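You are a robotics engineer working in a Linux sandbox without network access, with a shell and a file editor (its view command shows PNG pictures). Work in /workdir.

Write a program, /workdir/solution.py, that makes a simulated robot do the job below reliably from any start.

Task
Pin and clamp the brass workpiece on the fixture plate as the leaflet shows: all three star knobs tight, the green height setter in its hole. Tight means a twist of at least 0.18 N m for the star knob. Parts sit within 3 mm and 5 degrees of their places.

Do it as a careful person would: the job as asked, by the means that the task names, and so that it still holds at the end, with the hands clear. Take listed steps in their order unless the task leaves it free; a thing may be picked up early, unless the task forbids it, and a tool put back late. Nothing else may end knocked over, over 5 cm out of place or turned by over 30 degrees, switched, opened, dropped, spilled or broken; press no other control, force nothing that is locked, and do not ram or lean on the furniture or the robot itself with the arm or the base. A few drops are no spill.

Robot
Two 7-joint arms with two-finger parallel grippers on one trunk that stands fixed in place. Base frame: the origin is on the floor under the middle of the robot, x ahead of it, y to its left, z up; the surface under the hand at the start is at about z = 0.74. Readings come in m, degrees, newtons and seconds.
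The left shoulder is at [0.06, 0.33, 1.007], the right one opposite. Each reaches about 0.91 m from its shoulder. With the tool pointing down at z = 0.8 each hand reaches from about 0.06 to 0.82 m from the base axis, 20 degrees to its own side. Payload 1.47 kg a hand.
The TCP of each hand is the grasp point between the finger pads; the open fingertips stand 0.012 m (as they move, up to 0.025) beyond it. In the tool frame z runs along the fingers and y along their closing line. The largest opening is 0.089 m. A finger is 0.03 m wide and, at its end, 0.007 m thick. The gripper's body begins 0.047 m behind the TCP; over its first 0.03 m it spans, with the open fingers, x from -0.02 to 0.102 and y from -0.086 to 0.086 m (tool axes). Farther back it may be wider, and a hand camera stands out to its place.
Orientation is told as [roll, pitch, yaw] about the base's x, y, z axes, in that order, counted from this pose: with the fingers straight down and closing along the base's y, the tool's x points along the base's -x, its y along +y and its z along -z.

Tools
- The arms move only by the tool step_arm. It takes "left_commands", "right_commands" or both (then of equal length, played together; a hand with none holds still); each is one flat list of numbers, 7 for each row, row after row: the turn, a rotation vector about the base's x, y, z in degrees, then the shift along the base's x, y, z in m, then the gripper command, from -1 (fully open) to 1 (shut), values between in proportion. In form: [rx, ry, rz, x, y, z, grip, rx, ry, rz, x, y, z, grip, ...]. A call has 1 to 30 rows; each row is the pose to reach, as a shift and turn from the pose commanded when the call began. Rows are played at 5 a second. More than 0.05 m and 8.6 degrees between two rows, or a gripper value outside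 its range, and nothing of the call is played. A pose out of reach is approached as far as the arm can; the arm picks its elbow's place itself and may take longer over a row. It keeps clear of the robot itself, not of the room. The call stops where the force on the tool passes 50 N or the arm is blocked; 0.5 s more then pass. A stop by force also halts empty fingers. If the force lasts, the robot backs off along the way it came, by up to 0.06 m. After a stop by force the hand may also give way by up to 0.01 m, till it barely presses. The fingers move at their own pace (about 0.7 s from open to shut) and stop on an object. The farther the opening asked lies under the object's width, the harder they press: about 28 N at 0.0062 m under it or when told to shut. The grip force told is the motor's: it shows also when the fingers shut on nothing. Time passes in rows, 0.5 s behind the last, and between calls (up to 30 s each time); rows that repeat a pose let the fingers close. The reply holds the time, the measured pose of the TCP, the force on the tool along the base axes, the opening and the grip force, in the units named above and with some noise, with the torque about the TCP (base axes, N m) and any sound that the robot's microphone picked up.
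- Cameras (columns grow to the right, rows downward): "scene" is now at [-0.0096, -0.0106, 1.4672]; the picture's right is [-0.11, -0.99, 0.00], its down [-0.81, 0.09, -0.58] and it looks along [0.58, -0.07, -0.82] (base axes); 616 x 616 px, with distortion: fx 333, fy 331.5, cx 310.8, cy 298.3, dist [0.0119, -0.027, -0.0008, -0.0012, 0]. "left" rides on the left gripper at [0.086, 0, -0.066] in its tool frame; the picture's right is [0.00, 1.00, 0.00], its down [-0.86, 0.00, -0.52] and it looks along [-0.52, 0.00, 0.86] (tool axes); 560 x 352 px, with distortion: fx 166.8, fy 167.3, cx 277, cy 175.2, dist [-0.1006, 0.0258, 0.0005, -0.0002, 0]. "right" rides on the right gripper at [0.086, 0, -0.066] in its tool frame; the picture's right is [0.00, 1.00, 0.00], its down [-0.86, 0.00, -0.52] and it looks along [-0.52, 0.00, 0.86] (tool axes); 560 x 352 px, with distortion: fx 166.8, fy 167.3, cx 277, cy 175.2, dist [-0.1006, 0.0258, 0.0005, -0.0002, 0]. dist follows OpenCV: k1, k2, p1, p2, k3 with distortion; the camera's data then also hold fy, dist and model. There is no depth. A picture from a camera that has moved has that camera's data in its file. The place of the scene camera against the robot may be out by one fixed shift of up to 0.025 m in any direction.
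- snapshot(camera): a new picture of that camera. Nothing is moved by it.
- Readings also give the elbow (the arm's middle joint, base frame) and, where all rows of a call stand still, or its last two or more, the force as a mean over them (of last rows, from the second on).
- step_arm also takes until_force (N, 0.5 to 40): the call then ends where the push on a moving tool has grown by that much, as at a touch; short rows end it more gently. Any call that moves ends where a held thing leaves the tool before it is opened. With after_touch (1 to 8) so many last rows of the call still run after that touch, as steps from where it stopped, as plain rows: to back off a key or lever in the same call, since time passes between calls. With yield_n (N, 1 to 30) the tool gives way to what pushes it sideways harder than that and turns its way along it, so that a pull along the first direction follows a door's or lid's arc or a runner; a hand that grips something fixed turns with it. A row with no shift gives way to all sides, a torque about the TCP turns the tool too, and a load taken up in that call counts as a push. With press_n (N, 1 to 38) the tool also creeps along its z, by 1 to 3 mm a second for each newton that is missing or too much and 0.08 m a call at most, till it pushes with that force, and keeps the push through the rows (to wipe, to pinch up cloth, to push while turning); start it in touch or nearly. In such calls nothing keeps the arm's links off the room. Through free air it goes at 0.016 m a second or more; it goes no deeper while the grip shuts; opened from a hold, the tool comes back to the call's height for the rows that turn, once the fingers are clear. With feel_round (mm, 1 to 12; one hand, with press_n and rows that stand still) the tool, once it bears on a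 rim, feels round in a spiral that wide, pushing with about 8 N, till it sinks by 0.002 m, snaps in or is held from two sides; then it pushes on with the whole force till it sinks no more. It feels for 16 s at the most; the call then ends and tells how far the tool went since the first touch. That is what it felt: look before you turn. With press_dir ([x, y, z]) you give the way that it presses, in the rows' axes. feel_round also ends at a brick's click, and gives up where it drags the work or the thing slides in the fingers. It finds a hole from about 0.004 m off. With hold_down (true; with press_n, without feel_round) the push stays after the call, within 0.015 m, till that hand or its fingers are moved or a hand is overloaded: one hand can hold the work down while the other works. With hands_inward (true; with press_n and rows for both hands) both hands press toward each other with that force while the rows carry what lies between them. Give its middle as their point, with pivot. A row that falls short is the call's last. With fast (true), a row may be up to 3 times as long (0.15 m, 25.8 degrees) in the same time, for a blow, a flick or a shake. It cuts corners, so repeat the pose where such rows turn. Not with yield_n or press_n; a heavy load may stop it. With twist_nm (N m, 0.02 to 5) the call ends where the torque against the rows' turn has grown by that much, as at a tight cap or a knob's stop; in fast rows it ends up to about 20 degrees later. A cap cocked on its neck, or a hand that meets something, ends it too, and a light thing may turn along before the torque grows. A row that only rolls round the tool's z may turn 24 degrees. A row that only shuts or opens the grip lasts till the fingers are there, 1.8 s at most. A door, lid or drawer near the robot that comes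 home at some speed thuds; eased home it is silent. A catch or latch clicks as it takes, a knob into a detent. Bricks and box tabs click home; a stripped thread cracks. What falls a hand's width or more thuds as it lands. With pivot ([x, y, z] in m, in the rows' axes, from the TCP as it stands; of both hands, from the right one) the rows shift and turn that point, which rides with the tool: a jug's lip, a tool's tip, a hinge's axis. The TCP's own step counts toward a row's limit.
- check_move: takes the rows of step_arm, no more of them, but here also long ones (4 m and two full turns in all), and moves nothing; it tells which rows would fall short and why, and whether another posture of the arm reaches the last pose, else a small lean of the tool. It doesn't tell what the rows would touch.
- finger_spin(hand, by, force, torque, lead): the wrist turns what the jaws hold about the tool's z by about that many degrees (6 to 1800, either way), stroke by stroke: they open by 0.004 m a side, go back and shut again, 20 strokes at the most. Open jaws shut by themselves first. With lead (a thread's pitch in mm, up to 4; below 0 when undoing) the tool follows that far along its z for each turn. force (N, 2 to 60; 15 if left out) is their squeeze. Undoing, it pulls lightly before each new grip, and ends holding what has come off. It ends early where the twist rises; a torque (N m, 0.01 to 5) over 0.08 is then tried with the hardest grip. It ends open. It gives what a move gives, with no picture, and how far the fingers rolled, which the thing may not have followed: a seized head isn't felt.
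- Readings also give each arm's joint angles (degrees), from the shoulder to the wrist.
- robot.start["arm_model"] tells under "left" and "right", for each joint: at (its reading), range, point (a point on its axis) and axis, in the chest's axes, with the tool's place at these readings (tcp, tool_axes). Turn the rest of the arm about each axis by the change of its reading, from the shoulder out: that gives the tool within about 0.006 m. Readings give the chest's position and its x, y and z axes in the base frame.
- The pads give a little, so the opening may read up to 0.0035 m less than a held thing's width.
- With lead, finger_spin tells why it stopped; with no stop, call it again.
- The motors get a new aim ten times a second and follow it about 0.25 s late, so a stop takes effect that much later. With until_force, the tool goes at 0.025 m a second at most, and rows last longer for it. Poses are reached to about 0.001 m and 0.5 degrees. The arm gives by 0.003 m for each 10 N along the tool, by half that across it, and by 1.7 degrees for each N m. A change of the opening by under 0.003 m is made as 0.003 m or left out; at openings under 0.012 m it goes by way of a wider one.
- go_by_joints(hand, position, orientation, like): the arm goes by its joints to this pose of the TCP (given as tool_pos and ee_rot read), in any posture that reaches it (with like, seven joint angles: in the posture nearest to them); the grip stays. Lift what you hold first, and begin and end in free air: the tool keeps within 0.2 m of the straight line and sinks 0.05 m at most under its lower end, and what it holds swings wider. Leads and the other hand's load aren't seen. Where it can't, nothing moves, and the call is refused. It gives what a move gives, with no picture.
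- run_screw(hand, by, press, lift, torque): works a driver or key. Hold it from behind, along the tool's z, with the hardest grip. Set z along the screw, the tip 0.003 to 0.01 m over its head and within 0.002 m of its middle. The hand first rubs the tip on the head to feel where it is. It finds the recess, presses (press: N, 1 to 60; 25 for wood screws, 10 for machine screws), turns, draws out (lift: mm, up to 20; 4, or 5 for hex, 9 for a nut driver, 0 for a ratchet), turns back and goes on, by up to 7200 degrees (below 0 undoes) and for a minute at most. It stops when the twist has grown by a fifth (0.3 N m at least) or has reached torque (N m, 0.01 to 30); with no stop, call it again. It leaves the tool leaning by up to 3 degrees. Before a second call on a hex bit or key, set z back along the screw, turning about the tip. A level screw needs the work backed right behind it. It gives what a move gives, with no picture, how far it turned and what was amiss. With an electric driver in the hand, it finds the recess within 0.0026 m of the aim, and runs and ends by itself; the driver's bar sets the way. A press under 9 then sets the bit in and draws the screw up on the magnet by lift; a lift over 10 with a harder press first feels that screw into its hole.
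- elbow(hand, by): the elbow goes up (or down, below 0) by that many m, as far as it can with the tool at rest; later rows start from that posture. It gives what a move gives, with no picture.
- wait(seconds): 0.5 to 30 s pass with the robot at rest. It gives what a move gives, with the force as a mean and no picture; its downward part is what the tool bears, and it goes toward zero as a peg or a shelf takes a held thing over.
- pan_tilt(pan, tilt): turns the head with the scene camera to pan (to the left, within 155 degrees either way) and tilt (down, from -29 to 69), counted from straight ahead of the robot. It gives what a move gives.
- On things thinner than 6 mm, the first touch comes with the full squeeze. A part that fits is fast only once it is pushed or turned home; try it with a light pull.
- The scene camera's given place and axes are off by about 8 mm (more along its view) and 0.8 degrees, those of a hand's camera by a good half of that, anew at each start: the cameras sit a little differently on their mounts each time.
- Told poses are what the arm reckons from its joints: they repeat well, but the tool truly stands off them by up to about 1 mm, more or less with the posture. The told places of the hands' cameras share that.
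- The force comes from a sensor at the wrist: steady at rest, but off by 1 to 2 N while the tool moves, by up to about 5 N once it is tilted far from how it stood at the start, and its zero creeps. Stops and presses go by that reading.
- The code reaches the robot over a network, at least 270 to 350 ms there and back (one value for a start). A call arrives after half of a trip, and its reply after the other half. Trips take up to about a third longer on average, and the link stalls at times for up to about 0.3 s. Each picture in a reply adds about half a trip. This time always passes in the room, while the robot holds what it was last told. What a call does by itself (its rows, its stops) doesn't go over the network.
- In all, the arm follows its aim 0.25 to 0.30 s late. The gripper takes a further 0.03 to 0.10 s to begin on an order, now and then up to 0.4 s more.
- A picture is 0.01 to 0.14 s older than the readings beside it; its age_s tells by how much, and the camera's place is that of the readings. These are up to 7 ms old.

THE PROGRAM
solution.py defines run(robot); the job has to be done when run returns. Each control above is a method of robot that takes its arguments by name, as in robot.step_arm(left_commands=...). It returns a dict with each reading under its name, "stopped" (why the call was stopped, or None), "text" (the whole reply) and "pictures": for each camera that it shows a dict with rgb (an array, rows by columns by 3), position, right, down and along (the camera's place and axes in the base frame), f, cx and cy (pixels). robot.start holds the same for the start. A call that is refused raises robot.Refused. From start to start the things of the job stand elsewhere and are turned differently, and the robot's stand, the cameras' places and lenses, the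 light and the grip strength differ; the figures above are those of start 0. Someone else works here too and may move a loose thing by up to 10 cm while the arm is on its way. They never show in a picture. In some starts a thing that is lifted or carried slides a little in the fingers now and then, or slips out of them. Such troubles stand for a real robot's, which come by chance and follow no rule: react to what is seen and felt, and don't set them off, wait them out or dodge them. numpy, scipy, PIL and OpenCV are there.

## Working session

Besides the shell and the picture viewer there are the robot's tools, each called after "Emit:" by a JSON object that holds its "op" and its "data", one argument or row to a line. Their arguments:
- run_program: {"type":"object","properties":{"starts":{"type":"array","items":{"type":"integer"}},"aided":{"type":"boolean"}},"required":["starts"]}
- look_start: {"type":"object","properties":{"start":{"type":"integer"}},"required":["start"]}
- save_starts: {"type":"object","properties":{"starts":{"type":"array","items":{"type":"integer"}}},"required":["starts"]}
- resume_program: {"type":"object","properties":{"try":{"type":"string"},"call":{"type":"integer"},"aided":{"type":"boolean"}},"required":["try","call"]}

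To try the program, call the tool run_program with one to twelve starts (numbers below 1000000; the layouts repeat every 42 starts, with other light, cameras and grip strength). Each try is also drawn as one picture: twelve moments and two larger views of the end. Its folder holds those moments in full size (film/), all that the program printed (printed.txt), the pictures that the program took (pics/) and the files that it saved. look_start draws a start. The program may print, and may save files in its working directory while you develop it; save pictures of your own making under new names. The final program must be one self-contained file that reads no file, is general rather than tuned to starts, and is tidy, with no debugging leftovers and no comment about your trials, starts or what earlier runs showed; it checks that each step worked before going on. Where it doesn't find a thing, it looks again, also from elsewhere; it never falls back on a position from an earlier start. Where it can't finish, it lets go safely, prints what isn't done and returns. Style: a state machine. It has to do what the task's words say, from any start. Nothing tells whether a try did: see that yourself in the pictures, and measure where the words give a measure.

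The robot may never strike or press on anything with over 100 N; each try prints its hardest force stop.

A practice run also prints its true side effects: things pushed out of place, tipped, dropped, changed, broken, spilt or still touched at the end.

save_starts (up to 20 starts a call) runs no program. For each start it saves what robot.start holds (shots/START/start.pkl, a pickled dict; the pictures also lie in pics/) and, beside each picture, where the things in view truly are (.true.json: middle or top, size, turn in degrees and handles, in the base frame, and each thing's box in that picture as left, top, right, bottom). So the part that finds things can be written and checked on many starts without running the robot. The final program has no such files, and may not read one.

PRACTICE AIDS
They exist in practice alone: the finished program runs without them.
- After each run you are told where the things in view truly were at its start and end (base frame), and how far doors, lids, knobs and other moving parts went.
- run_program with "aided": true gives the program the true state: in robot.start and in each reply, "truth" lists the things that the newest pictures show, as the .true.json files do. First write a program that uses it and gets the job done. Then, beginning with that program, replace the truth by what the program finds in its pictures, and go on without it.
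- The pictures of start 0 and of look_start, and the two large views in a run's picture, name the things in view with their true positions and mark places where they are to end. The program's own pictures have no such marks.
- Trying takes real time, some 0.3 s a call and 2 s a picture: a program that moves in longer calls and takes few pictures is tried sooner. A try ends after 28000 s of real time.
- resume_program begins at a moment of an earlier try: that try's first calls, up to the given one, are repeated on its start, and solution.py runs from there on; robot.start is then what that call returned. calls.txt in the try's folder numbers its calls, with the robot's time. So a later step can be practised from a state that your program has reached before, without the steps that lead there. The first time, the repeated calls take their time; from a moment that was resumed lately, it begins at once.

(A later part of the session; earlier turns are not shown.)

```bash
cd /workdir && cat src/c_vision.py
```

```text
# ---------------------------------------------------------------- pictures

# Each material's looks, facing up and facing sideways, as (share, mean, spread) of
# log(red / green), log(blue / green) and log brightness, all relative to the bench mat.
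LOOKS = {
    MAT: [[(0.85, (0, 0, 0), (0.03, 0.02, 0.06)), (0.1, (0.07, 0.04, 0.05), (0.04, 0.025, 0.08)),
           (0.05, (0, 0, -0.2), (0.04, 0.03, 0.15))]] * 2,
    BEIGE: [[(1, (0.25, 0.04, 0.58), (0.025, 0.02, 0.14))]] * 2,
    BLACK: [[(0.7, (0.18, 0.19, -0.45), (0.03, 0.03, 0.25)), (0.3, (0.08, 0.09, -0.4), (0.04, 0.035, 0.2))],
            [(0.6, (0, 0.08, -1.1), (0.05, 0.045, 0.22)), (0.4, (0.15, 0.18, -0.9), (0.045, 0.035, 0.22))]],
    PLASTIC: [[(0.7, (0.22, 0.14, -0.4), (0.025, 0.025, 0.25)), (0.3, (0.14, 0.08, -0.45), (0.04, 0.03, 0.25))],
              [(0.5, (0.2, 0.13, -0.75), (0.035, 0.03, 0.3)), (0.5, (0.06, 0.04, -1.1), (0.06, 0.04, 0.3))]],
    STEEL: [[(0.7, (0.22, 0.08, 0.45), (0.035, 0.025, 0.22)), (0.3, (0.21, 0.04, -0.1), (0.06, 0.03, 0.3))],
            [(0.55, (0.01, -0.03, -0.3), (0.035, 0.022, 0.12)), (0.25, (0.16, 0.03, -0.05), (0.06, 0.035, 0.3)),
             (0.2, (0.25, 0.07, -0.3), (0.03, 0.025, 0.22))]],
    THREAD: [[(1, (0.21, 0.06, 0), (0.035, 0.025, 0.22))],
             [(0.4, (0.23, 0.08, 0), (0.03, 0.025, 0.3)), (0.6, (0.12, 0.03, -0.3), (0.05, 0.03, 0.16))]],
    RED: [[(1, (1.25, 0.02, -0.1), (0.17, 0.035, 0.16))], [(1, (1.1, -0.04, -0.9), (0.35, 0.05, 0.3))]],
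    BRASS: [[(0.75, (0.41, -0.5, 0.35), (0.04, 0.08, 0.2)), (0.25, (0.31, -0.2, 0.9), (0.05, 0.17, 0.15))],
            [(1, (0.22, -0.55, -0.5), (0.11, 0.17, 0.25))]],
    BROWN: [[(1, (0.51, -0.14, 0.13), (0.03, 0.022, 0.12))], [(1, (0.45, -0.18, -0.8), (0.08, 0.05, 0.25))]],
    WOOD: [[(1, (0.49, -0.25, 0.4), (0.035, 0.04, 0.13))], [(1, (0.47, -0.33, -0.48), (0.05, 0.05, 0.2))]],
    GREEN: [[(1, (-0.37, -0.39, -0.1), (0.17, 0.08, 0.2))], [(1, (-0.6, -0.43, -0.63), (0.12, 0.07, 0.21))]],
    WHITE: [[(0.9, (0.22, 0.13, 0.8), (0.022, 0.022, 0.18)), (0.1, (0.22, 0.12, 0.3), (0.025, 0.025, 0.2))],
            [(0.4, (0.15, 0.09, 0), (0.035, 0.025, 0.3)), (0.6, (0.03, 0.02, -0.4), (0.04, 0.025, 0.17))]],
    PAPER: [[(1, (0.24, 0.09, 0.7), (0.025, 0.022, 0.25))]] * 2,
}
TONE_LOW, TONE_STEP, TONE_COUNT = np.array([-0.9, -0.8, -1.7]), np.array([0.025, 0.025, 0.07]), (100, 46, 42)


def likelihood_tables():
    """Log likelihoods of every tone: per material and facing, and per material as a backdrop."""
    tones = (lattice(*map(np.arange, TONE_COUNT)) + 0.5) * TONE_STEP + TONE_LOW
    faces = np.array([[np.log(sum(share / np.prod(spread) / (1 + (((tones - mean) / spread) ** 2).sum(1) / 5) ** 4
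                                  for share, mean, spread in look) + 0.05) for look in LOOKS[material]]
                      for material in range(ANY)], np.float32)
    backdrops = np.r_[faces.max(1), [faces.max((0, 1))]]
    backdrops[PAPER] = backdrops[ANY]
    return faces, backdrops


FACE_TABLE, BACKDROP_TABLE = likelihood_tables()


class View:
    """A picture with its camera, and maps of the depth and material of what is known to be in it."""

    def __init__(self, picture, mount=Pose()):
        self.told = Pose(picture["position"], np.transpose([picture[k] for k in ("right", "down", "along")]))
        self.camera = self.told @ mount
        self.focal = np.array([picture["f"], picture.get("fy", picture["f"])])
        self.middle = np.array([picture["cx"], picture["cy"]])
        self.lens = np.array(picture.get("dist", np.zeros(5)), float)
        self.rgb = np.asarray(picture["rgb"], np.uint8)
        self.size = np.array(self.rgb.shape[1::-1])
        self.depth = np.full(self.size[::-1] // 2, np.inf, np.float32)
        self.material = np.full(self.depth.shape, ANY, np.uint8)
        self.in_hole = np.zeros(self.depth.shape, bool)
        self.backdrop = None
        self.arms = []

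    def smooth(self):
        return cv2.GaussianBlur(self.rgb, (0, 0), 0.6)

    def tones(self):
        """Each pixel's place in the likelihood tables."""
        logs = np.log(cv2.GaussianBlur(self.rgb.astype(np.float32), (0, 0), 0.8) + 8)
        red, green, blue = np.moveaxis(logs, 2, 0)
        tones = np.dstack([red - green, blue - green, logs.mean(2)])
        mat = (tones[..., 0] < -0.11) & (tones[..., 0] > -0.45) & (tones[..., 1] < 0) & (green > np.log(40))
        if mat.sum() > 500:
            tones -= np.median(tones[mat], 0)
        mat = (np.abs(tones) < [0.1, 0.07, 0.6]).all(2).astype(np.float32)
        local = cv2.GaussianBlur(cv2.resize(np.dstack([mat * tones[..., 2], mat]), None, fx=0.25, fy=0.25,
                                            interpolation=cv2.INTER_AREA), (0, 0), 3)
        tones[..., 2] -= cv2.resize(local[..., 0] / (local[..., 1] + 0.05), tuple(self.size))
        index = np.clip((tones - TONE_LOW) / TONE_STEP, 0, np.subtract(TONE_COUNT, 1)).astype(int)
        return np.ravel_multi_index(np.moveaxis(index, 2, 0), TONE_COUNT).astype(np.int32)

    def evidence(self, points, material, sideways, against=None):
        """Per point, from -1 to 1, how far its pixel looks like that material and not like the backdrop; and whether it shows."""
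        if self.backdrop is None:
            near = np.ones((3, 3), np.uint8)
            plain = (cv2.dilate(self.material, near) == cv2.erode(self.material, near)) & ~self.in_hole
            self.backdrop = np.where(plain, self.material, ANY)
        pixels = self.project(points)
        u, v = np.moveaxis(np.clip(pixels + 0.5, 0, self.size - 1).astype(int), -1, 0)
        tone = self.tones[v, u]
        behind = self.backdrop[v // 2, u // 2] if against is None else against
        odds = FACE_TABLE[material, sideways, tone] - BACKDROP_TABLE[behind, tone]
        return np.clip(odds / 3, -1, 1), self.shows(points, pixels)

    def project(self, points):
        local = (points - self.camera.p) @ self.camera.R
        xy = local[..., :2] / np.maximum(local[..., 2:], 1e-3)
        k1, k2, p1, p2, k3 = self.lens
        r2 = np.minimum((xy ** 2).sum(-1, keepdims=True), 9)
        bent = xy * (1 + r2 * (k1 + r2 * (k2 + r2 * k3)) + 2 * (xy @ [p2, p1])[..., None]) + r2 * [p2, p1]
        return np.clip(bent * self.focal + self.middle, -1e4, 1e4)

    def rays(self, pixels):
        matrix = np.array([[self.focal[0], 0, self.middle[0]], [0, self.focal[1], self.middle[1]], [0, 0, 1]])
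        xy = cv2.undistortPointsIter(np.asarray(pixels, float).reshape(-1, 1, 2), matrix, self.lens, None, None,
                                     (cv2.TERM_CRITERIA_COUNT, 12, 0))
        return unit(at_height(xy[:, 0], 1)) @ self.camera.R.T

    @staticmethod
    def sample(image, pixels, how=cv2.INTER_LINEAR):
        flat = pixels.reshape(-1, 2).astype(np.float32)
        padded = np.r_[flat, np.zeros((1024 - len(flat) % 1024, 2), np.float32)].reshape(-1, 1024, 2)
        values = cv2.remap(image, padded, None, how, borderMode=cv2.BORDER_REPLICATE)
        return values.reshape(-1, *image.shape[2:])[:len(flat)].reshape(*pixels.shape[:-1], *image.shape[2:])

    def cover(self, shape, pose):
        """Notes that a shape stands here and hides what lies behind it."""
        eye, self.backdrop = pose.inverse(self.camera.p), None
        for solid in shape.solids:
            corners = pose(solid.corners)
            ahead = (corners - self.camera.p) @ self.camera.axis > 5 * MM
            if not ahead.any() or solid.depth(eye) > 0:
                continue
            low, high = np.zeros(2, int), self.size // 2
            if ahead.all():
                pixels = self.project(corners) / 2
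                spare = 2 + 0.1 * np.ptp(pixels, axis=0).max()
                low = np.clip(pixels.min(0) - spare, low, high).astype(int)
                high = np.clip(pixels.max(0) + spare, low, high).astype(int)
            if (high > low).all():
                v, u = lattice(np.arange(low[1], high[1]), np.arange(low[0], high[0])).T
                rays = self.half_rays()[v, u] @ (self.camera.R.T @ pose.R)
                depth = solid.entry(eye, rays)
                nearer = depth < self.depth[v, u]
                v, u, depth, rays = v[nearer], u[nearer], depth[nearer], rays[nearer]
                self.depth[v, u], self.material[v, u] = depth, solid.colour
                hits = eye + rays * depth[:, None]
                self.in_hole[v, u] = False
                for x, y, _ in shape.holes:
                    self.in_hole[v, u] |= np.hypot(hits[:, 0] - x, hits[:, 1] - y) < 7.5 * MM

    def clear(self, ground=None):
        """Forgets all that was covered, but for the robot's own hands."""
        self.depth[:], self.material[:], self.in_hole[:], self.backdrop = np.inf, ANY, False, None
        if ground:
            rays = self.half_rays() @ self.camera.R.T
            way = (ground.level - self.camera.p[2]) / np.minimum(rays[..., 2:], -1e-3)
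            self.material[:] = ground.material_at(self.camera.p + rays * way)
        for shape, pose in self.arms:
            self.cover(shape, pose)
        self.depth = cv2.erode(self.depth, np.ones((3, 3)))

    known_rays = {}

    def half_rays(self):
        key = (*self.focal, *self.middle)
        if key not in self.known_rays:
            pixels = lattice(*(np.arange(n) * 2 + 0.5 for n in self.depth.shape))[:, ::-1]
            self.known_rays[key] = (self.rays(pixels) @ self.camera.R).reshape(*self.depth.shape, 3)
        return self.known_rays[key]

    def shows(self, points, pixels=None):
        pixels = self.project(points) if pixels is None else pixels
        inside = ((pixels > 4) & (pixels < self.size - 5)).all(-1)
        distance = np.linalg.norm(points - self.camera.p, axis=-1)
        return inside & (distance < self.sample(self.depth, (pixels - 0.5) / 2, cv2.INTER_NEAREST) + 3 * MM)

    def weight(self, points):
        return np.minimum(1, 0.2 ** 2 / ((points - self.camera.p) ** 2).sum(-1))

    def outline(self, shape, pose):
        """The shape's visible edge points, their pixels, and the edges' normals in the picture."""
        points, tangents = shape.edges(pose.inverse(self.camera.p))
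        points, tangents = pose(points), tangents @ pose.R.T
        pixels = self.project(points)
        normals = unit(self.project(points + 0.1 * MM * tangents) - pixels)[:, ::-1] * [1, -1]
        return points, pixels, normals

    def find_edges(self, pixels, normals, reach):
        """Per point, the offset along its normal to the likeliest edge, and that edge's weight."""
        steps = np.arange(-reach - 1, reach + 1.01, 0.5)
        profile = self.sample(self.smooth, pixels[:, None] + steps[:, None] * normals[:, None], cv2.INTER_CUBIC)
        profile = profile.astype(np.float32)
        slope = np.linalg.norm(profile[:, 2:] - profile[:, :-2], axis=-1)
        before, here, after = slope[:, :-2], slope[:, 1:-1], slope[:, 2:]
        peaks = np.where((here >= before) & (here > after), here, 0)
        best = (np.sqrt(peaks) * np.exp(-0.5 * (steps[2:-2] / reach * 1.3) ** 2)).argmax(1)
        before, here, after, peak = (a[np.arange(len(best)), best] for a in (before, here, after, peaks))
        offset = steps[2:-2][best] + 0.25 * (after - before) / np.maximum(2 * here - before - after, 1e-3)
        contrast = peak / (profile.mean((1, 2)) + 25)
        return np.clip(offset, -reach, reach), np.clip((contrast - 0.04) / 0.15, 0, 1)


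def refine(shape, pose, views, slack, reaches=(4, 3, 2, 1.5), basis=np.eye(3)):
    """Fits a shape's pose to the edges in the views.

    slack holds the expected errors of the given pose along and about the basis' axes,
    in millimetres and degrees.
    """
    scale = np.r_[np.array(slack[:3]) * MM, np.radians(slack[3:])]
    moved = np.zeros(6)
    for reach in reaches:
        centre, terms = pose(shape.centre), []
        for view in views:
            points, pixels, normals = view.outline(shape, pose)
            seen = view.shows(points, pixels)
            if seen.sum() < 6:
                continue
            points, pixels, normals = points[seen], pixels[seen], normals[seen]
            offset, weight = view.find_edges(pixels, normals, reach)
            pull = np.stack([((view.project(points + 1e-5 * e) - pixels) * normals).sum(1) / 1e-5
                             for e in np.eye(3)], 1)
            per_pixel = min(1.0, shape.step * view.focal[0] / np.linalg.norm(centre - view.camera.p) / 2)
            terms.append(np.c_[np.c_[pull @ basis, np.cross(points - centre, pull) @ basis] * scale,
                               offset, weight * per_pixel])
        if not terms:
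            break
        terms = np.concatenate(terms)
        jacobian, offset, weight = terms[:, :6], terms[:, 6], terms[:, 7]
        step = np.zeros(6)
        for spread in (reach / 1.5, reach / 2.5, reach / 4):
            w = weight / (1 + ((offset - jacobian @ step) / spread) ** 2) ** 2 / 0.7 ** 2
            step = np.linalg.solve((jacobian.T * w) @ jacobian + np.eye(6), (jacobian.T * w) @ offset - moved)
        moved += step
        step *= scale
        pose = pose.turned(cv2.Rodrigues(basis @ step[3:])[0], centre).shifted(basis @ step[:3])
    return pose


def edge_support(shape, pose, view):
    """How many of the shape's edge points show in a view, and what share lies on edges there."""
    points, pixels, normals = view.outline(shape, pose)
    seen = view.shows(points, pixels)
    if not seen.any():
        return 0, 0.0
    offset, weight = view.find_edges(pixels[seen], normals[seen], 2)
    return seen.sum(), float(np.mean(weight * np.exp(-0.5 * (offset / 0.8) ** 2)))


def plan_view(view, image, centre, half, step):
    """The image laid out on a level patch round a centre; also the patch's points."""
    xs, ys = (np.arange(-round(h / step), round(h / step) + 1) * step for h in half)
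    points = (at_height(lattice(xs, ys), 0) + centre).reshape(len(xs), len(ys), 3)
    return view.sample(image, view.project(points)), points


def match_plate(view, centre, reach, step, rises, yaws):
    """Matches the plate's pattern of holes and inserts round a guess of its top's middle."""
    grey = np.log(view.rgb.astype(np.float32).min(2) + 10)
    colour = view.rgb.astype(np.float32)
    yellow = (colour[..., 0] - colour[..., 2]) / (colour.sum(2) + 30)
    half = np.array([0.085, 0.130])
    detail = lambda image: image - cv2.GaussianBlur(image, (0, 0), 10 * MM / step)
    best = (-1, None)
    for rise, yaw in itertools.product(rises, yaws):
        flat = plan_view(view, grey, np.zeros(3), half, step)[1] @ turn(Z, yaw)
        gaps = np.linalg.norm(flat[:, :, None, :2] - PLATE.holes[:, :2], axis=-1)
        face = (PLATE.solids[0].depth(flat + 5 * MM * Z) > 0) & (gaps.min(-1) > 6 * MM)
        inserts = gaps[..., PLATE.holes[:, 2] < 5 * MM].min(-1) < 8 * MM
        score = 0
        for image, pattern, weight in ((grey, face, 0.7), (yellow, inserts, 0.3)):
            patch, points = plan_view(view, image, centre + rise * Z, half + reach, step)
            score = score + weight * cv2.matchTemplate(detail(patch), detail(pattern.astype(np.float32)),
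                                                       cv2.TM_CCOEFF_NORMED)
        i, j = np.unravel_index(score.argmax(), score.shape)
        if score[i, j] > best[0]:
            top = points[i + face.shape[0] // 2, j + face.shape[1] // 2]
            best = (score[i, j], Pose(top - PLATE_HEIGHT * Z, turn(Z, yaw)))
    return best


def sight_plate(view, guess):
    """The plate's pose from the centres of its open holes, starting within 3 mm; None if too few show."""
    grey = view.rgb.astype(np.float32).mean(2)
    holes = at_height(PLATE.holes[PLATE.holes[:, 2] > 5 * MM, :2], PLATE_HEIGHT)
    ring, radii = at_height(circle(1), 0), np.arange(2, 10.5, 0.25) * MM
    harmonics = np.c_[ring[:, :2], np.ones(len(ring))]
    pose = guess
    for tolerance in (1.0, 0.6, 0.3, 0.3):
        points = pose(holes[:, None, None] + ring[:, None] * radii[:, None])
        profile = view.sample(grey, view.project(points))
        dark, bright = profile[..., :4].mean(-1, keepdims=True), profile[..., -4:].mean(-1, keepdims=True)
        rim = radii[0] + 0.25 * MM * np.clip((bright - profile) / (bright - dark + 1e-3), 0, 1).sum(-1)
        fit = rim @ np.linalg.pinv(harmonics).T
        good = (((rim - fit @ harmonics.T).std(1) < tolerance * MM) & (bright > 1.4 * dark).all((1, 2))
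                & view.shows(points[:, :, -1]).all(1))
        if good.sum() < 10:
            return None
        local = view.camera.inverse(pose(holes + at_height(fit[:, :2], 0)))[good]
        start = view.camera.inverse @ pose
        spin, shift = cv2.solvePnPRefineLM(holes[good], local[:, :2] / local[:, 2:], np.eye(3), None,
                                           cv2.Rodrigues(start.R)[0], start.p.reshape(3, 1).copy())
        pose = view.camera @ Pose(shift.ravel(), cv2.Rodrigues(spin)[0])
    return pose


def calibrate(sightings):
    """From (told camera pose, plate pose in that camera) pairs: the camera's mount error and the plate's pose."""
    first = sightings[0][0] @ sightings[0][1]

    def unpack(x):
        return (Pose(x[:3] * MM, cv2.Rodrigues(np.radians(x[3:6]))[0]),
                Pose(first.p + x[6:9] * MM, turn(Z, x[9])))

    def misfit(x):
        mount, plate = unpack(x)
        seen = [told @ mount @ relative for told, relative in sightings]
        errors = [np.r_[(s.p - plate.p) / MM, 2 * turn_vector(s.R @ plate.R.T)] for s in seen]
        return np.r_[np.ravel(errors), x[:3] / 40, x[3:6] / 4]

    result = least_squares(misfit, np.zeros(10), loss="soft_l1", f_scale=0.5)
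    return (*unpack(result.x), np.abs(result.fun[:-6]).reshape(-1, 6).max(1))
```

```bash
cd /workdir && cat src/c_work_finder.py
```

```text
# ---------------------------------------------------------------- finding things

# Per shape: its telltale material, whether that faces sideways, the heights (mm) at which to look
# for it, the size (mm) of its patch, and the point (mm) of the shape that lies under the patch.
SIGNS = {
    PIN_HOLDER: (WOOD, 0, (16,), 25, (0, 0, 8)),
    KNOB_HOLDER: (WOOD, 0, (38,), 20, (0, 0, 19)),
    BOARD: (BROWN, 0, (12, 28), 18, (0, 0, 6)),
    WORKPIECE: (BRASS, 0, (10, 28), 18, (0, 0, 5)),
    CLAMP: (RED, 0, (9, 26), 12, (24, 0, 5)),
    SETTER: (GREEN, 1, (16, 30), 7, (0, 0, 19)),
    KNOB: (PLASTIC, 1, (14, 30), 6, (0, 0, 54)),
    POST: (BLACK, 1, (12, 27), 5, (0, 0, 21)),
    PIN: (STEEL, 0, (11, 27, 36), 3, (0, 0, 18)),
}
EASEL = np.array([X, Z, -Y]).T


def reshaped(mask, how, size):
    return cv2.morphologyEx(mask.astype(np.uint8), how, np.ones((size, size))) > 0


class Thing:
    def __init__(self, shape, pose):
        self.shape, self.pose = shape, pose

    @property
    def centre(self):
        return self.pose(self.shape.centre)

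    @property
    def cloud(self):
        return self.pose(self.shape.cloud)


class Ground:
    """The bench tops round the plate, mapped by their materials."""
    CELL = 5 * MM

    def __init__(self, views, plate):
        self.level, self.corner, self.count = plate.p[2], plate.p[:2] - (0.3, 0.66), (150, 260)
        self.points = at_height(self.corner + lattice(*map(np.arange, self.count)) * self.CELL, self.level)
        for view in views:
            view.clear()
        self.mat_share, beige_share = (self.bare(views, self.points, [m])[0].reshape(self.count) for m in (MAT, BEIGE))
        mat, beige = (reshaped(share > 0.5, cv2.MORPH_OPEN, 4) for share in (self.mat_share, beige_share))
        mat = cv2.fillConvexPoly(mat.astype(np.uint8), cv2.convexHull(cv2.findNonZero(mat.astype(np.uint8))), 1)
        self.map = np.full(self.count, ANY, np.uint8)
        self.map[reshaped(beige, cv2.MORPH_CLOSE, 17) & ~reshaped(mat, cv2.MORPH_DILATE, 7)] = BEIGE
        self.map[reshaped(mat, cv2.MORPH_ERODE, 3)] = MAT
        self.foreign = np.zeros(self.count, bool)

    @staticmethod
    def bare(views, points, materials):
        """Per point, the share of the views that see bench top through it, and their weight."""
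        total, weights = 0, 1e-3
        for view in views:
            odds, shows = zip(*(view.evidence(points, m, 0, ANY) for m in materials))
            weight = shows[0] * view.weight(points)
            total, weights = total + weight * (np.max(odds, 0) > -0.3), weights + weight
        return total / weights, weights

    def material_at(self, points):
        cells = np.round((points[..., :2] - self.corner) / self.CELL)
        inside = ((cells >= 0) & (cells < self.count)).all(-1)
        i, j = np.moveaxis(np.where(inside[..., None], cells, 0).astype(int), -1, 0)
        return np.where(inside & ~self.foreign[i, j], self.map[i, j], ANY)

    def leaflet(self, plate):
        """Where the leaflet's foot covers the mat behind the plate."""
        seen = np.clip(self.mat_share * 3, 0, 1).astype(np.float32)
        depths, sides = lattice(np.arange(-12.5, 60, 5), np.arange(-222.5, 225, 5)).T
        pattern = np.where((depths > 0) & (np.abs(sides) < 210), -1, 1) * np.minimum(1, 20 / np.abs(depths))
        spots = lattice(np.arange(0.12, 0.34, 0.004), np.arange(-0.2, 0.2, 0.008)) + plate.p[:2]
        best = (-np.inf, None)
        for yaw in np.arange(-20, 21, 1.0):
            cells = (spots[:, None] + np.c_[depths, sides] @ turn(Z, -yaw)[:2, :2] * MM - self.corner) / self.CELL
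            scores = View.sample(seen, cells[..., ::-1]) @ pattern
            if scores.max() > best[0]:
                axes = turn(Z, yaw) @ EASEL
                best = scores.max(), Pose(np.r_[spots[scores.argmax()], self.level] - axes @ (0.21 * Z), axes)
        return best[1]

    def taken(self, views, known):
        """The cells on which something stands that is not known."""
        share, weight = self.bare(views, self.points, (MAT, BEIGE))
        taken = (self.map.ravel() != ANY) & (share < 0.2) & (weight > 0.3)
        for thing, lift in itertools.product(known, (0, 15 * MM)):
            taken[taken] = thing.shape.gap(thing.pose.inverse(self.points[taken] + lift * Z)) > 10 * MM
        return reshaped(taken.reshape(self.count), cv2.MORPH_OPEN, 2)

    def rule_out_neighbours(self, views, known):
        self.foreign = reshaped(reshaped(self.taken(views, known), cv2.MORPH_OPEN, 13), cv2.MORPH_DILATE, 9)

    def clutter(self, views, known):
        """Points that fill whatever else stands on the benches."""
        feet = self.points[reshaped(self.taken(views, known), cv2.MORPH_DILATE, 3).ravel()]
        if not len(feet):
            return feet
        columns = feet[:, None] + np.arange(0.004, 0.15, 0.006)[:, None] * Z
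        solid = self.bare(views, columns, (MAT, BEIGE))[0] < 0.2
        return columns[np.logical_or.accumulate(solid[:, ::-1], 1)[:, ::-1]]


def nearest_views(views, point, count):
    """The views that show a place best, with their weights."""
    around = point + 12 * MM * np.array([X + Z, Y + Z, Z - X, Z - Y, Z])
    weights = [v.shows(around).mean() * v.weight(point) for v in views]
    return [(views[i], weights[i]) for i in np.argsort(weights)[::-1][:count] if weights[i] > 0]


def colour_score(shape, places, turns, weighted_views):
    """Per pose, the area (mm²) of the shape's image whose colours speak for it, less the area against it."""
    every = max(1, len(shape.skin) // 260)
    pick = np.random.default_rng(0).permutation(len(shape.skin))[::every]
    points = shape.skin[pick] @ turns.transpose(0, 2, 1) + places[:, None]
    normals = shape.normals[pick] @ turns.transpose(0, 2, 1)
    sideways = (normals[..., 2] < 0.5).astype(int)
    total = np.zeros(len(places))
    for view, weight in weighted_views:
        facing = (unit(view.camera.p - points) * normals).sum(-1)
        pose, point = np.nonzero(facing > 0)
        odds, shows = view.evidence(points[pose, point], shape.colours[pick][point], sideways[pose, point])
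        total += weight * np.bincount(pose, odds * shows * facing[pose, point] * shape.areas[pick][point], len(places))
    return total * every / MM ** 2 / (sum(w for _, w in weighted_views) + 0.3)


def climb(shape, pose, weighted_views, spread, rounds=7):
    """Improves a pose's colour score by a narrowing random search; spread is in millimetres and degrees."""
    chance = np.random.default_rng(1)
    for step in range(rounds):
        moves = chance.normal(size=(28, 6)) * spread * 0.75 ** step
        moves[0] = 0
        for _ in range(2):
            spins = Rotation.from_rotvec(moves[:, 3:], True).as_matrix()
            centre = pose(shape.centre)
            places = centre + moves[:, :3] * MM + spins @ (pose.p - centre)
            scores = colour_score(shape, places, spins @ pose.R, weighted_views)
            best = np.argsort(-scores)
            moves = np.r_[moves[best[:1]], [moves[best[:n]].mean(0) for n in (2, 4, 7)]]
        pose = Pose(places[best[0]], spins[best[0]] @ pose.R)
    return scores[best[0]], pose


def rest_turns(shape):
    """The ways in which a shape may stand, lie or lean."""
    if not shape.round:
        return [turn(Z, yaw) for yaw in range(0, 360 if shape is CLAMP else 180, 15)]
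    tilts = {PIN: (90,), POST: (90, 65, 115), SETTER: (90, 65), KNOB: (90, 70, 110, 140)}[shape]
    turns = [turn(Z, yaw) @ turn(X, tilt) for tilt in tilts for yaw in range(0, 360, 20)]
    if shape is KNOB:
        turns += [way @ turn(Z, 30) for way in turns[:18]]
    ends = (0, 180) if shape in (SETTER, KNOB) else (0,)
    return turns + [turn(Z, yaw) @ turn(X, tilt) for tilt in ends for yaw in ((0, 20, 40) if shape is KNOB else (0,))]


class Finder:
    """Looks for things in a set of views, in which the things known so far are covered."""

    def __init__(self, views, ground, known):
        self.views, self.ground, self.known = views, ground, []
        for view in views:
            view.clear(ground)
        for thing in known:
            self.note(thing)

    def note(self, thing):
        self.known.append(thing)
        for view in self.views:
            view.cover(thing.shape, thing.pose)

    def evidence(self, points, material, sideways, against=None):
        total, weights = 0, 0.3
        for view in self.views:
            odds, shows = view.evidence(points, material, sideways, against)
            weight = shows * view.weight(points)
            total, weights = total + weight * odds, weights + weight
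        return total / weights

    def patches(self, shape, low, high, count):
        """The places between two corners where the shape's telltale colour shows most."""
        material, sideways, heights, size, _ = SIGNS[shape]
        step = np.clip(size / 2, 2.5, 6) * MM
        xs, ys = (np.arange(a, b, step) for a, b in zip(low, high))
        grid = lattice(xs, ys)
        layers = [self.evidence(at_height(grid, self.ground.level + h * MM), material, sideways) for h in heights]
        strength = np.max([cv2.GaussianBlur(np.maximum(layer, 0).reshape(len(xs), -1), (0, 0), size * MM / step * 0.8)
                           for layer in layers], 0)
        peaks = (strength == cv2.dilate(strength, np.ones((7, 7)))) & (strength > 0.08)
        return grid[peaks.ravel()][np.argsort(-strength[peaks])[:count]]

    def floors(self, spot):
        """The heights on which a thing near this spot may rest."""
        tops = [t.pose.p[2] + t.shape.height for t in self.known if t.shape is not LEAFLET
                and t.shape.solids[0].depth(t.pose.inverse([*spot, t.centre[2]])) > -8 * MM]
        return [self.ground.level] + tops + [top - 11 * MM for top in tops]

    def propose(self, shape, spot):
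        """The likeliest poses for a shape whose telltale patch lies at this spot."""
        views = nearest_views(self.views, np.r_[spot, self.ground.level + 20 * MM], 8)
        turns = np.array(rest_turns(shape))
        lowest = (turns @ shape.rims[:, :3].T)[:, 2].min(1)
        flat = spot - (turns @ SIGNS[shape][4])[:, :2] * MM
        places = np.concatenate([np.c_[flat, floor - lowest] for floor in self.floors(spot)])
        turns = np.tile(turns, (len(places) // len(turns), 1, 1))
        order = np.argsort(-colour_score(shape, places, turns, views))
        seeds, along = [], Z if shape.round else X
        for i in order:
            if all(angle_between(turns[i] @ along, turns[j] @ along) > 35 for j in seeds):
                seeds.append(i)
            if len(seeds) == (4 if shape.round else 2):
                break
        reach = SIGNS[shape][3] / 2
        spread = [reach, reach, 2, 7, 7, 7] if shape.round else [reach, reach, 1, 1, 1, 5]
        climbed = [climb(shape, Pose(places[i], turns[i]), views, spread) for i in seeds]
        enough = max(0.7 * max(score for score, _ in climbed), 0.02 * shape.areas.sum() / MM ** 2)
        return [pose for score, pose in climbed if score >= enough]

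    def settle(self, shape, pose, slack=2.0):
        """Fits a pose to the edges, and sets it level where it nearly is."""
        views = [v for v, _ in nearest_views(self.views, pose(shape.centre), 8)]
        pose = refine(shape, pose, views, [slack] * 3 + [3 * slack] * 3)
        for direction in (Z, -Z):
            if angle_between(pose.axis, direction) < (10 if shape.round else 2.5):
                pose = pose.turned(swing(pose.axis, direction), pose(shape.centre))
                lowest = pose(shape.rims[:, :3])[:, 2].min()
                rests = abs(lowest - self.ground.level) < 3 * MM
                pose = pose.shifted(rests * (self.ground.level - lowest) * Z)
                return refine(shape, pose, views, [1, 1, 0.01 if rests else 1, 0.01, 0.01, 3], (2, 1.5))
        return pose

    def merit(self, shape, pose):
        """How well the colours and the edges bear a pose out, each from 0 to 1."""
        views = nearest_views(self.views, pose(shape.centre), 8)
        colour = colour_score(shape, pose.p[None], pose.R[None], views)[0] * MM ** 2 / (shape.areas.sum() / 4)
        counts, shares = np.array([(n * w, s) for v, w in views for n, s in [edge_support(shape, pose, v)]]
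                                  + [(1, 0)]).T
        return colour, counts @ shares / counts.sum()

    def find(self, wanted, low, high):
        """Finds the wanted shapes, which may share a colour, between two corners."""
        wanted, found, offers = list(wanted), [], []
        for shape in dict.fromkeys(wanted):
            for spot in self.patches(shape, low, high, 2 * len(wanted) + 2):
                offers.append([*self.offer(shape, spot), shape, spot, len(self.known)])
        while offers and wanted:
            best = offers.pop(int(np.argmax([offer[0] for offer in offers])))
            worth, pose, shape, spot, age = best
            if worth <= 0 or shape not in wanted:
                continue
            if any(np.linalg.norm(t.centre[:2] - spot) < t.shape.radius + shape.radius for t in self.known[age:]):
                offers.append([*self.offer(shape, spot), shape, spot, len(self.known)])
                continue
            wanted.remove(shape)
            found.append(Thing(shape, pose))
            self.note(found[-1])
        return found

    def find_missing(self, shapes, low, high):
        missing = collections.Counter(shapes) - collections.Counter(thing.shape for thing in self.known)
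        return self.find(missing.elements(), low, high)

    def track(self, shape, pose, tool):
        """The pose of a part between the fingers, where it may have slid or pitched."""
        def rated(found):
            way = np.linalg.norm(found(shape.centre) - pose(shape.centre)) / MM
            angle = np.linalg.norm(turn_vector(found.R @ pose.R.T))
            edges = sum(count * (share - 0.35) for count, share in (edge_support(shape, found, view) for view in self.views))
            colour = colour_score(shape, found.p[None], found.R[None], [(view, 1) for view in self.views])[0]
            return edges + 0.6 * colour * (MM / shape.step) ** 2 - 0.8 * np.log1p(way ** 2 + (angle / 2) ** 2)

        pads, down = tool(15 * MM * Z), across(-Z, tool.R[:, 1])
        starts = [pose.turned(turn(tool.R[:, 1], pitch), pads).shifted((slide * down + aside * tool.R[:, 0]) * MM)
                  for pitch, slide, aside in itertools.product((0, 6, -6, 13, -13, 22, -22), (0, -2, 2, 4, 6, 8, 10), (0, -2, 2))]
        starts = starts[:1] + sorted(starts[1:], key=rated)[-10:]
        return max((refine(shape, start, self.views, [1.5, 0.7, 1.5, 0.7, 2, 0.7], (2.5, 2, 1.5, 1.5), tool.R)
                    for start in starts), key=rated)

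    def worth(self, shape, pose):
        """How much speaks for a shape in this pose; zero where it is not believable."""
        colour, edges = self.merit(shape, pose)
        rims = pose(shape.rims[:, :3])
        foot = rims[rims[:, 2].argmin()]
        afloat = min(abs(foot[2] - floor) for floor in self.floors(foot[:2]))
        worth = colour * edges ** 2 / (1 + (afloat / (4 * MM)) ** 2)
        log('offer', shape.name, pose(shape.centre), int(angle_between(pose.axis, Z)), '%.1f %.2f %.2f %.3f' % (afloat / MM, colour, edges, worth)) #DEV
        return worth * shape.areas.sum() * (worth > 0.03)

    def bears_out(self, shape, pose):
        """Whether a thing is seen where it is expected."""
        colour, edges = self.merit(shape, pose)
        return edges + 0.5 * np.clip(colour, -0.4, 0.4) > 0.42

    def offer(self, shape, spot):
        poses = [self.settle(shape, pose) for pose in self.propose(shape, spot)]
        return max([(0, None)] + [(self.worth(shape, pose), pose) for pose in poses], key=lambda offer: offer[0])

    def find_leaflet(self, plate):
        views = [v for v, _ in nearest_views(self.views, plate.p + 0.14 * X, 12)]
        self.note(Thing(LEAFLET, refine(LEAFLET, self.ground.leaflet(plate), views, [3, 6, 0.01, 0.01, 0.01, 1])))
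        return self.known[-1]
```

```bash
cd /workdir && cat src/d_motion.py
```

```text
# ---------------------------------------------------------------- arms

DOWN = np.diag([-1.0, 1.0, -1.0])
UPPER_ARM, FOREARM, WRIST_OFFSET, TOOL_LENGTH = 0.2977, 0.3512, 0.076, 0.247
MAX_STRETCH, MAX_ROLL = 0.643, 168
Posture = collections.namedtuple("Posture", "stretch roll bend wrist elbow")


class Trouble(Exception):
    """A step did not go as planned."""


def tool_axes(direction, yaw):
    return swing(-Z, direction) @ turn(Z, yaw) @ DOWN


def yaw_of(axes):
    upright = swing(axes[:, 2], -Z) @ axes @ DOWN
    return np.degrees(np.arctan2(upright[1, 0], upright[0, 0]))


def wrapped(degrees):
    return (degrees + 180) % 360 - 180


def across(v, axis):
    """The direction of the part of v that is square to the axis."""
    return unit(v - (v @ axis) * axis)


class Link:
    """The robot's controls, with the newest readings."""

    def __init__(self, robot):
        self.robot = robot
        self.reading = robot.start

    def call(self, control, **arguments):
        try:
            reply = getattr(self.robot, control)(**arguments)
        except self.robot.Refused as refusal:
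            raise Trouble(f"{control} was refused: {refusal}") from None
        if "left_tool_pos" in reply:
            self.reading = reply
        return reply

    def picture(self, camera):
        return self.call("snapshot", camera=camera)["pictures"][camera]


class Hand:
    """One arm with its gripper and camera. Poses are in the frame in which the plate was measured."""

    def __init__(self, link, name):
        self.link, self.name = link, name
        self.side = 1 if name == "left" else -1
        self.shoulder = np.array(link.reading["chest position"]) + link.robot.start["arm_model"][name]["point"][0]
        self.rest = Pose((0.44, 0.5 * self.side, 0.98), tool_axes(-Z, 90 * self.side))
        self.bias, self.mount = np.zeros(3), Pose()
        self.aim, self.grip = self.told, -1.0
        self.part, self.in_hand, self.as_gripped, self.width = None, None, None, 0
        self.other = None

    def read(self, what):
        return np.array(self.link.reading[f"{self.name}_{what}"], float)

    @property
    def told(self):
        return Pose(self.read("tool_pos"), Rotation.from_euler("xyz", self.read("ee_rot"), True).as_matrix() @ DOWN)

    @property
    def pose(self):
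        return self.told.shifted(self.bias)

    @property
    def goal(self):
        return self.aim.shifted(self.bias)

    @property
    def opening(self):
        return float(self.read("width"))

    @property
    def holds(self):
        return self.part is not None and self.opening > 0.6 * self.width

    def misses(self, way, degrees):
        """Whether the tool stands farther than this from where it was sent."""
        return (np.linalg.norm(self.told.p - self.aim.p) > way
                or np.linalg.norm(turn_vector(self.told.R @ self.aim.R.T)) > degrees)

    def posture(self, pose):
        """The arm for a tool pose, with the elbow up. Bend is the sine of the wrist's bend below the forearm."""
        behind = pose.p - TOOL_LENGTH * pose.axis
        elbow = self.shoulder + 0.2 * Z
        for _ in range(3):
            inward = across(elbow - behind, pose.axis)
            wrist = behind + WRIST_OFFSET * inward
            stretch, line = np.linalg.norm(wrist - self.shoulder), unit(wrist - self.shoulder)
            along = min(0.999 * UPPER_ARM, (stretch ** 2 + UPPER_ARM ** 2 - FOREARM ** 2) / (2 * stretch))
            elbow = self.shoulder + along * line + np.sqrt(abs(UPPER_ARM ** 2 - along ** 2)) * across(Z, line)
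        x, y, _ = inward @ pose.R
        forearm = unit(wrist - elbow)
        bend = (0.975 * across(-line, forearm) - 0.22 * forearm) @ pose.axis
        return Posture(stretch, self.side * np.degrees(np.arctan2(-y, -x)), bend, wrist, elbow)

    def strain(self, pose):
        """What a pose costs the arm; infinite where it is out of reach."""
        stretch, roll, bend, _, _ = self.posture(pose)
        if not 0.28 < stretch < MAX_STRETCH or abs(roll) > MAX_ROLL or bend < 0.05:
            return np.inf
        return (stretch ** 2 + (max(0, stretch - 0.61) / 0.025) ** 2 + (max(0, 0.42 - stretch) / 0.07) ** 2
                + max(0, abs(roll) - 135) / 30 + max(0, 0.3 - bend) / 0.2)

    def eased(self, pose, stretch=0.62):
        """The pose, drawn in towards the shoulder as far as the arm needs."""
        while self.posture(pose).stretch > stretch:
            pose = pose.shifted(0.003 * across(self.shoulder - pose.p, Z))
        return pose

    def cloud(self, pose, opening):
        """Points on the gripper and the forearm."""
        *_, wrist, elbow = self.posture(pose)
        spine = np.r_[np.linspace(pose.p - 0.3 * pose.axis, wrist, 4), np.linspace(wrist, elbow, 14)]
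        return np.r_[pose(gripper_cloud(round(opening, 3))),
                     (spine[:, None] + 0.05 * np.r_[np.eye(3), -np.eye(3)]).reshape(-1, 3)]

    def unwound_yaw(self, pose, roll=None):
        roll = self.posture(pose).roll if roll is None else roll
        outward = pose.p - TOOL_LENGTH * pose.axis - self.shoulder
        near = np.degrees(np.arctan2(outward[1], outward[0])) + self.side * (roll + 180)
        return near + wrapped(yaw_of(pose.R) - near)

    def path(self, goals, pace=0.045, sweep=8.2):
        """Poses, one for each row, through the goals; the wrist turns the way that its last joint allows."""
        poses, start = [], self.goal
        yaw = self.unwound_yaw(start, self.read("joint angles")[6])
        for goal in goals:
            slight = np.linalg.norm(turn_vector(goal.R @ start.R.T)) < 8 and np.linalg.norm(goal.p - start.p) < 0.08
            end = yaw + wrapped(yaw_of(goal.R) - yaw) if slight else self.unwound_yaw(goal)
            tip = turn_vector(swing(start.axis, goal.axis))
            count = max(1, int(np.ceil(np.linalg.norm(goal.p - start.p) / pace)),
                        int(np.ceil(np.hypot(np.linalg.norm(tip), end - yaw) / sweep)))
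            while True:
                leg = [Pose(start.p + s * (goal.p - start.p), tool_axes(turn(tip, s) @ start.axis, yaw + s * (end - yaw)))
                       for s in np.arange(count + 1) / count]
                if max(np.linalg.norm(turn_vector(b.R @ a.R.T)) for a, b in zip(leg, leg[1:])) <= sweep + 0.1:
                    break
                count += 1
            poses += leg[1:] + [goal]
            start, yaw = goal, end
        return poses

    def play(self, poses, **options):
        """Plays poses as rows; tells why the robot stopped, if it did."""
        poses = [p.shifted(-self.bias) for p in poses]
        while poses:
            rows = []
            for pose in poses[:30]:
                spin = turn_vector(pose.R @ self.aim.R.T)
                if np.linalg.norm(spin) > 170:
                    break
                rows.append([*spin, *(pose.p - self.aim.p), self.grip])
            reply = self.link.call("step_arm", **{f"{self.name}_commands": np.ravel(rows).tolist()}, **options)
            self.aim, poses = poses[len(rows) - 1], poses[len(rows):]
            log('      miss', self.name, (self.told.p - self.aim.p) / MM, turn_vector(self.told.R @ self.aim.R.T).round(2), 'F', self.read('force'), 'w', self.opening, 'q', self.read('joint angles'), 'n', self.link.robot.n) #DEV
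            if reply["stopped"] or ("out of reach" in reply["text"] and self.misses(2 * MM, 1.5)):
                self.aim = self.told
                return reply["stopped"] or "out of reach"
        return None

        self.grip = float(np.clip(1 - 2 * opening / FULL_OPENING, -1, 1))

    def move(self, *goals, pace=0.045):
        """Goes through free air to the goals, and once more to the last if it has ended beside it."""
        stop = self.play(self.path(goals, pace))
        if not stop and self.misses(0.9 * MM, 0.8):
            stop = self.play([self.goal])
        if not stop and self.misses(0.9 * MM, 0.8):
            self.aim = self.told
            stop = self.play(self.path(goals[-1:], 0.005))
        if stop:
            raise Trouble(f"the {self.name} hand stopped: {stop}")

    def feel(self, *goals, force, pace=0.005):
        """Goes through the goals till the push grows by that force; tells whether it did."""
        stop = self.play(self.path(goals, pace), until_force=force)
        if stop and "as much as was asked" not in stop:
            raise Trouble(f"the {self.name} hand stopped: {stop}")
        return bool(stop)

    def open_to(self, opening):
        self.set_grip(opening)
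        self.play([self.goal])

    def go_by_joints(self, pose):
        """Takes up a pose with the elbow up and the upper arm unrolled."""
        _, roll, _, wrist, elbow = self.posture(pose)
        outward = wrist - self.shoulder
        like = [-self.side * np.degrees(np.arctan2(outward[1], outward[0])), angle_between(elbow - self.shoulder, Z) - 10,
                0, 110, 0, 75, roll]
        self.aim = pose.shifted(-self.bias)
        try:
            self.link.call("go_by_joints", hand=self.name, position=self.aim.p.tolist(), like=like,
                           orientation=Rotation.from_matrix(pose.R @ DOWN).as_euler("xyz", True).tolist())
        finally:
            if self.misses(2 * MM, 2):
                self.aim = self.told

    def raise_elbow(self):
        """Brings the elbow back up where it has drifted to the side."""
        _, lift, twist, *_ = self.read("joint angles")
        if abs(twist) > 25 and abs(lift) > 12:
            self.link.call("elbow", hand=self.name, by=0.2)

    def untangle(self):
        """Returns to the usual posture; the tool has to be well clear of everything."""
        self.raise_elbow()
        _, _, twist, _, forearm, wrist, _ = self.read("joint angles")
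        if abs(twist) > 25 or abs(forearm) > 90 or wrist < 0:
            self.go_by_joints(self.goal)

    def view(self):
        """A picture from this hand's camera, in which both hands are accounted for."""
        view = View(self.link.picture(self.name), self.mount)
        view.camera = view.camera.shifted(self.bias)
        view.arms = [(gripper_shape(h.opening, h is not self), h.pose) for h in (self, self.other)]
        view.clear()
        return view
```

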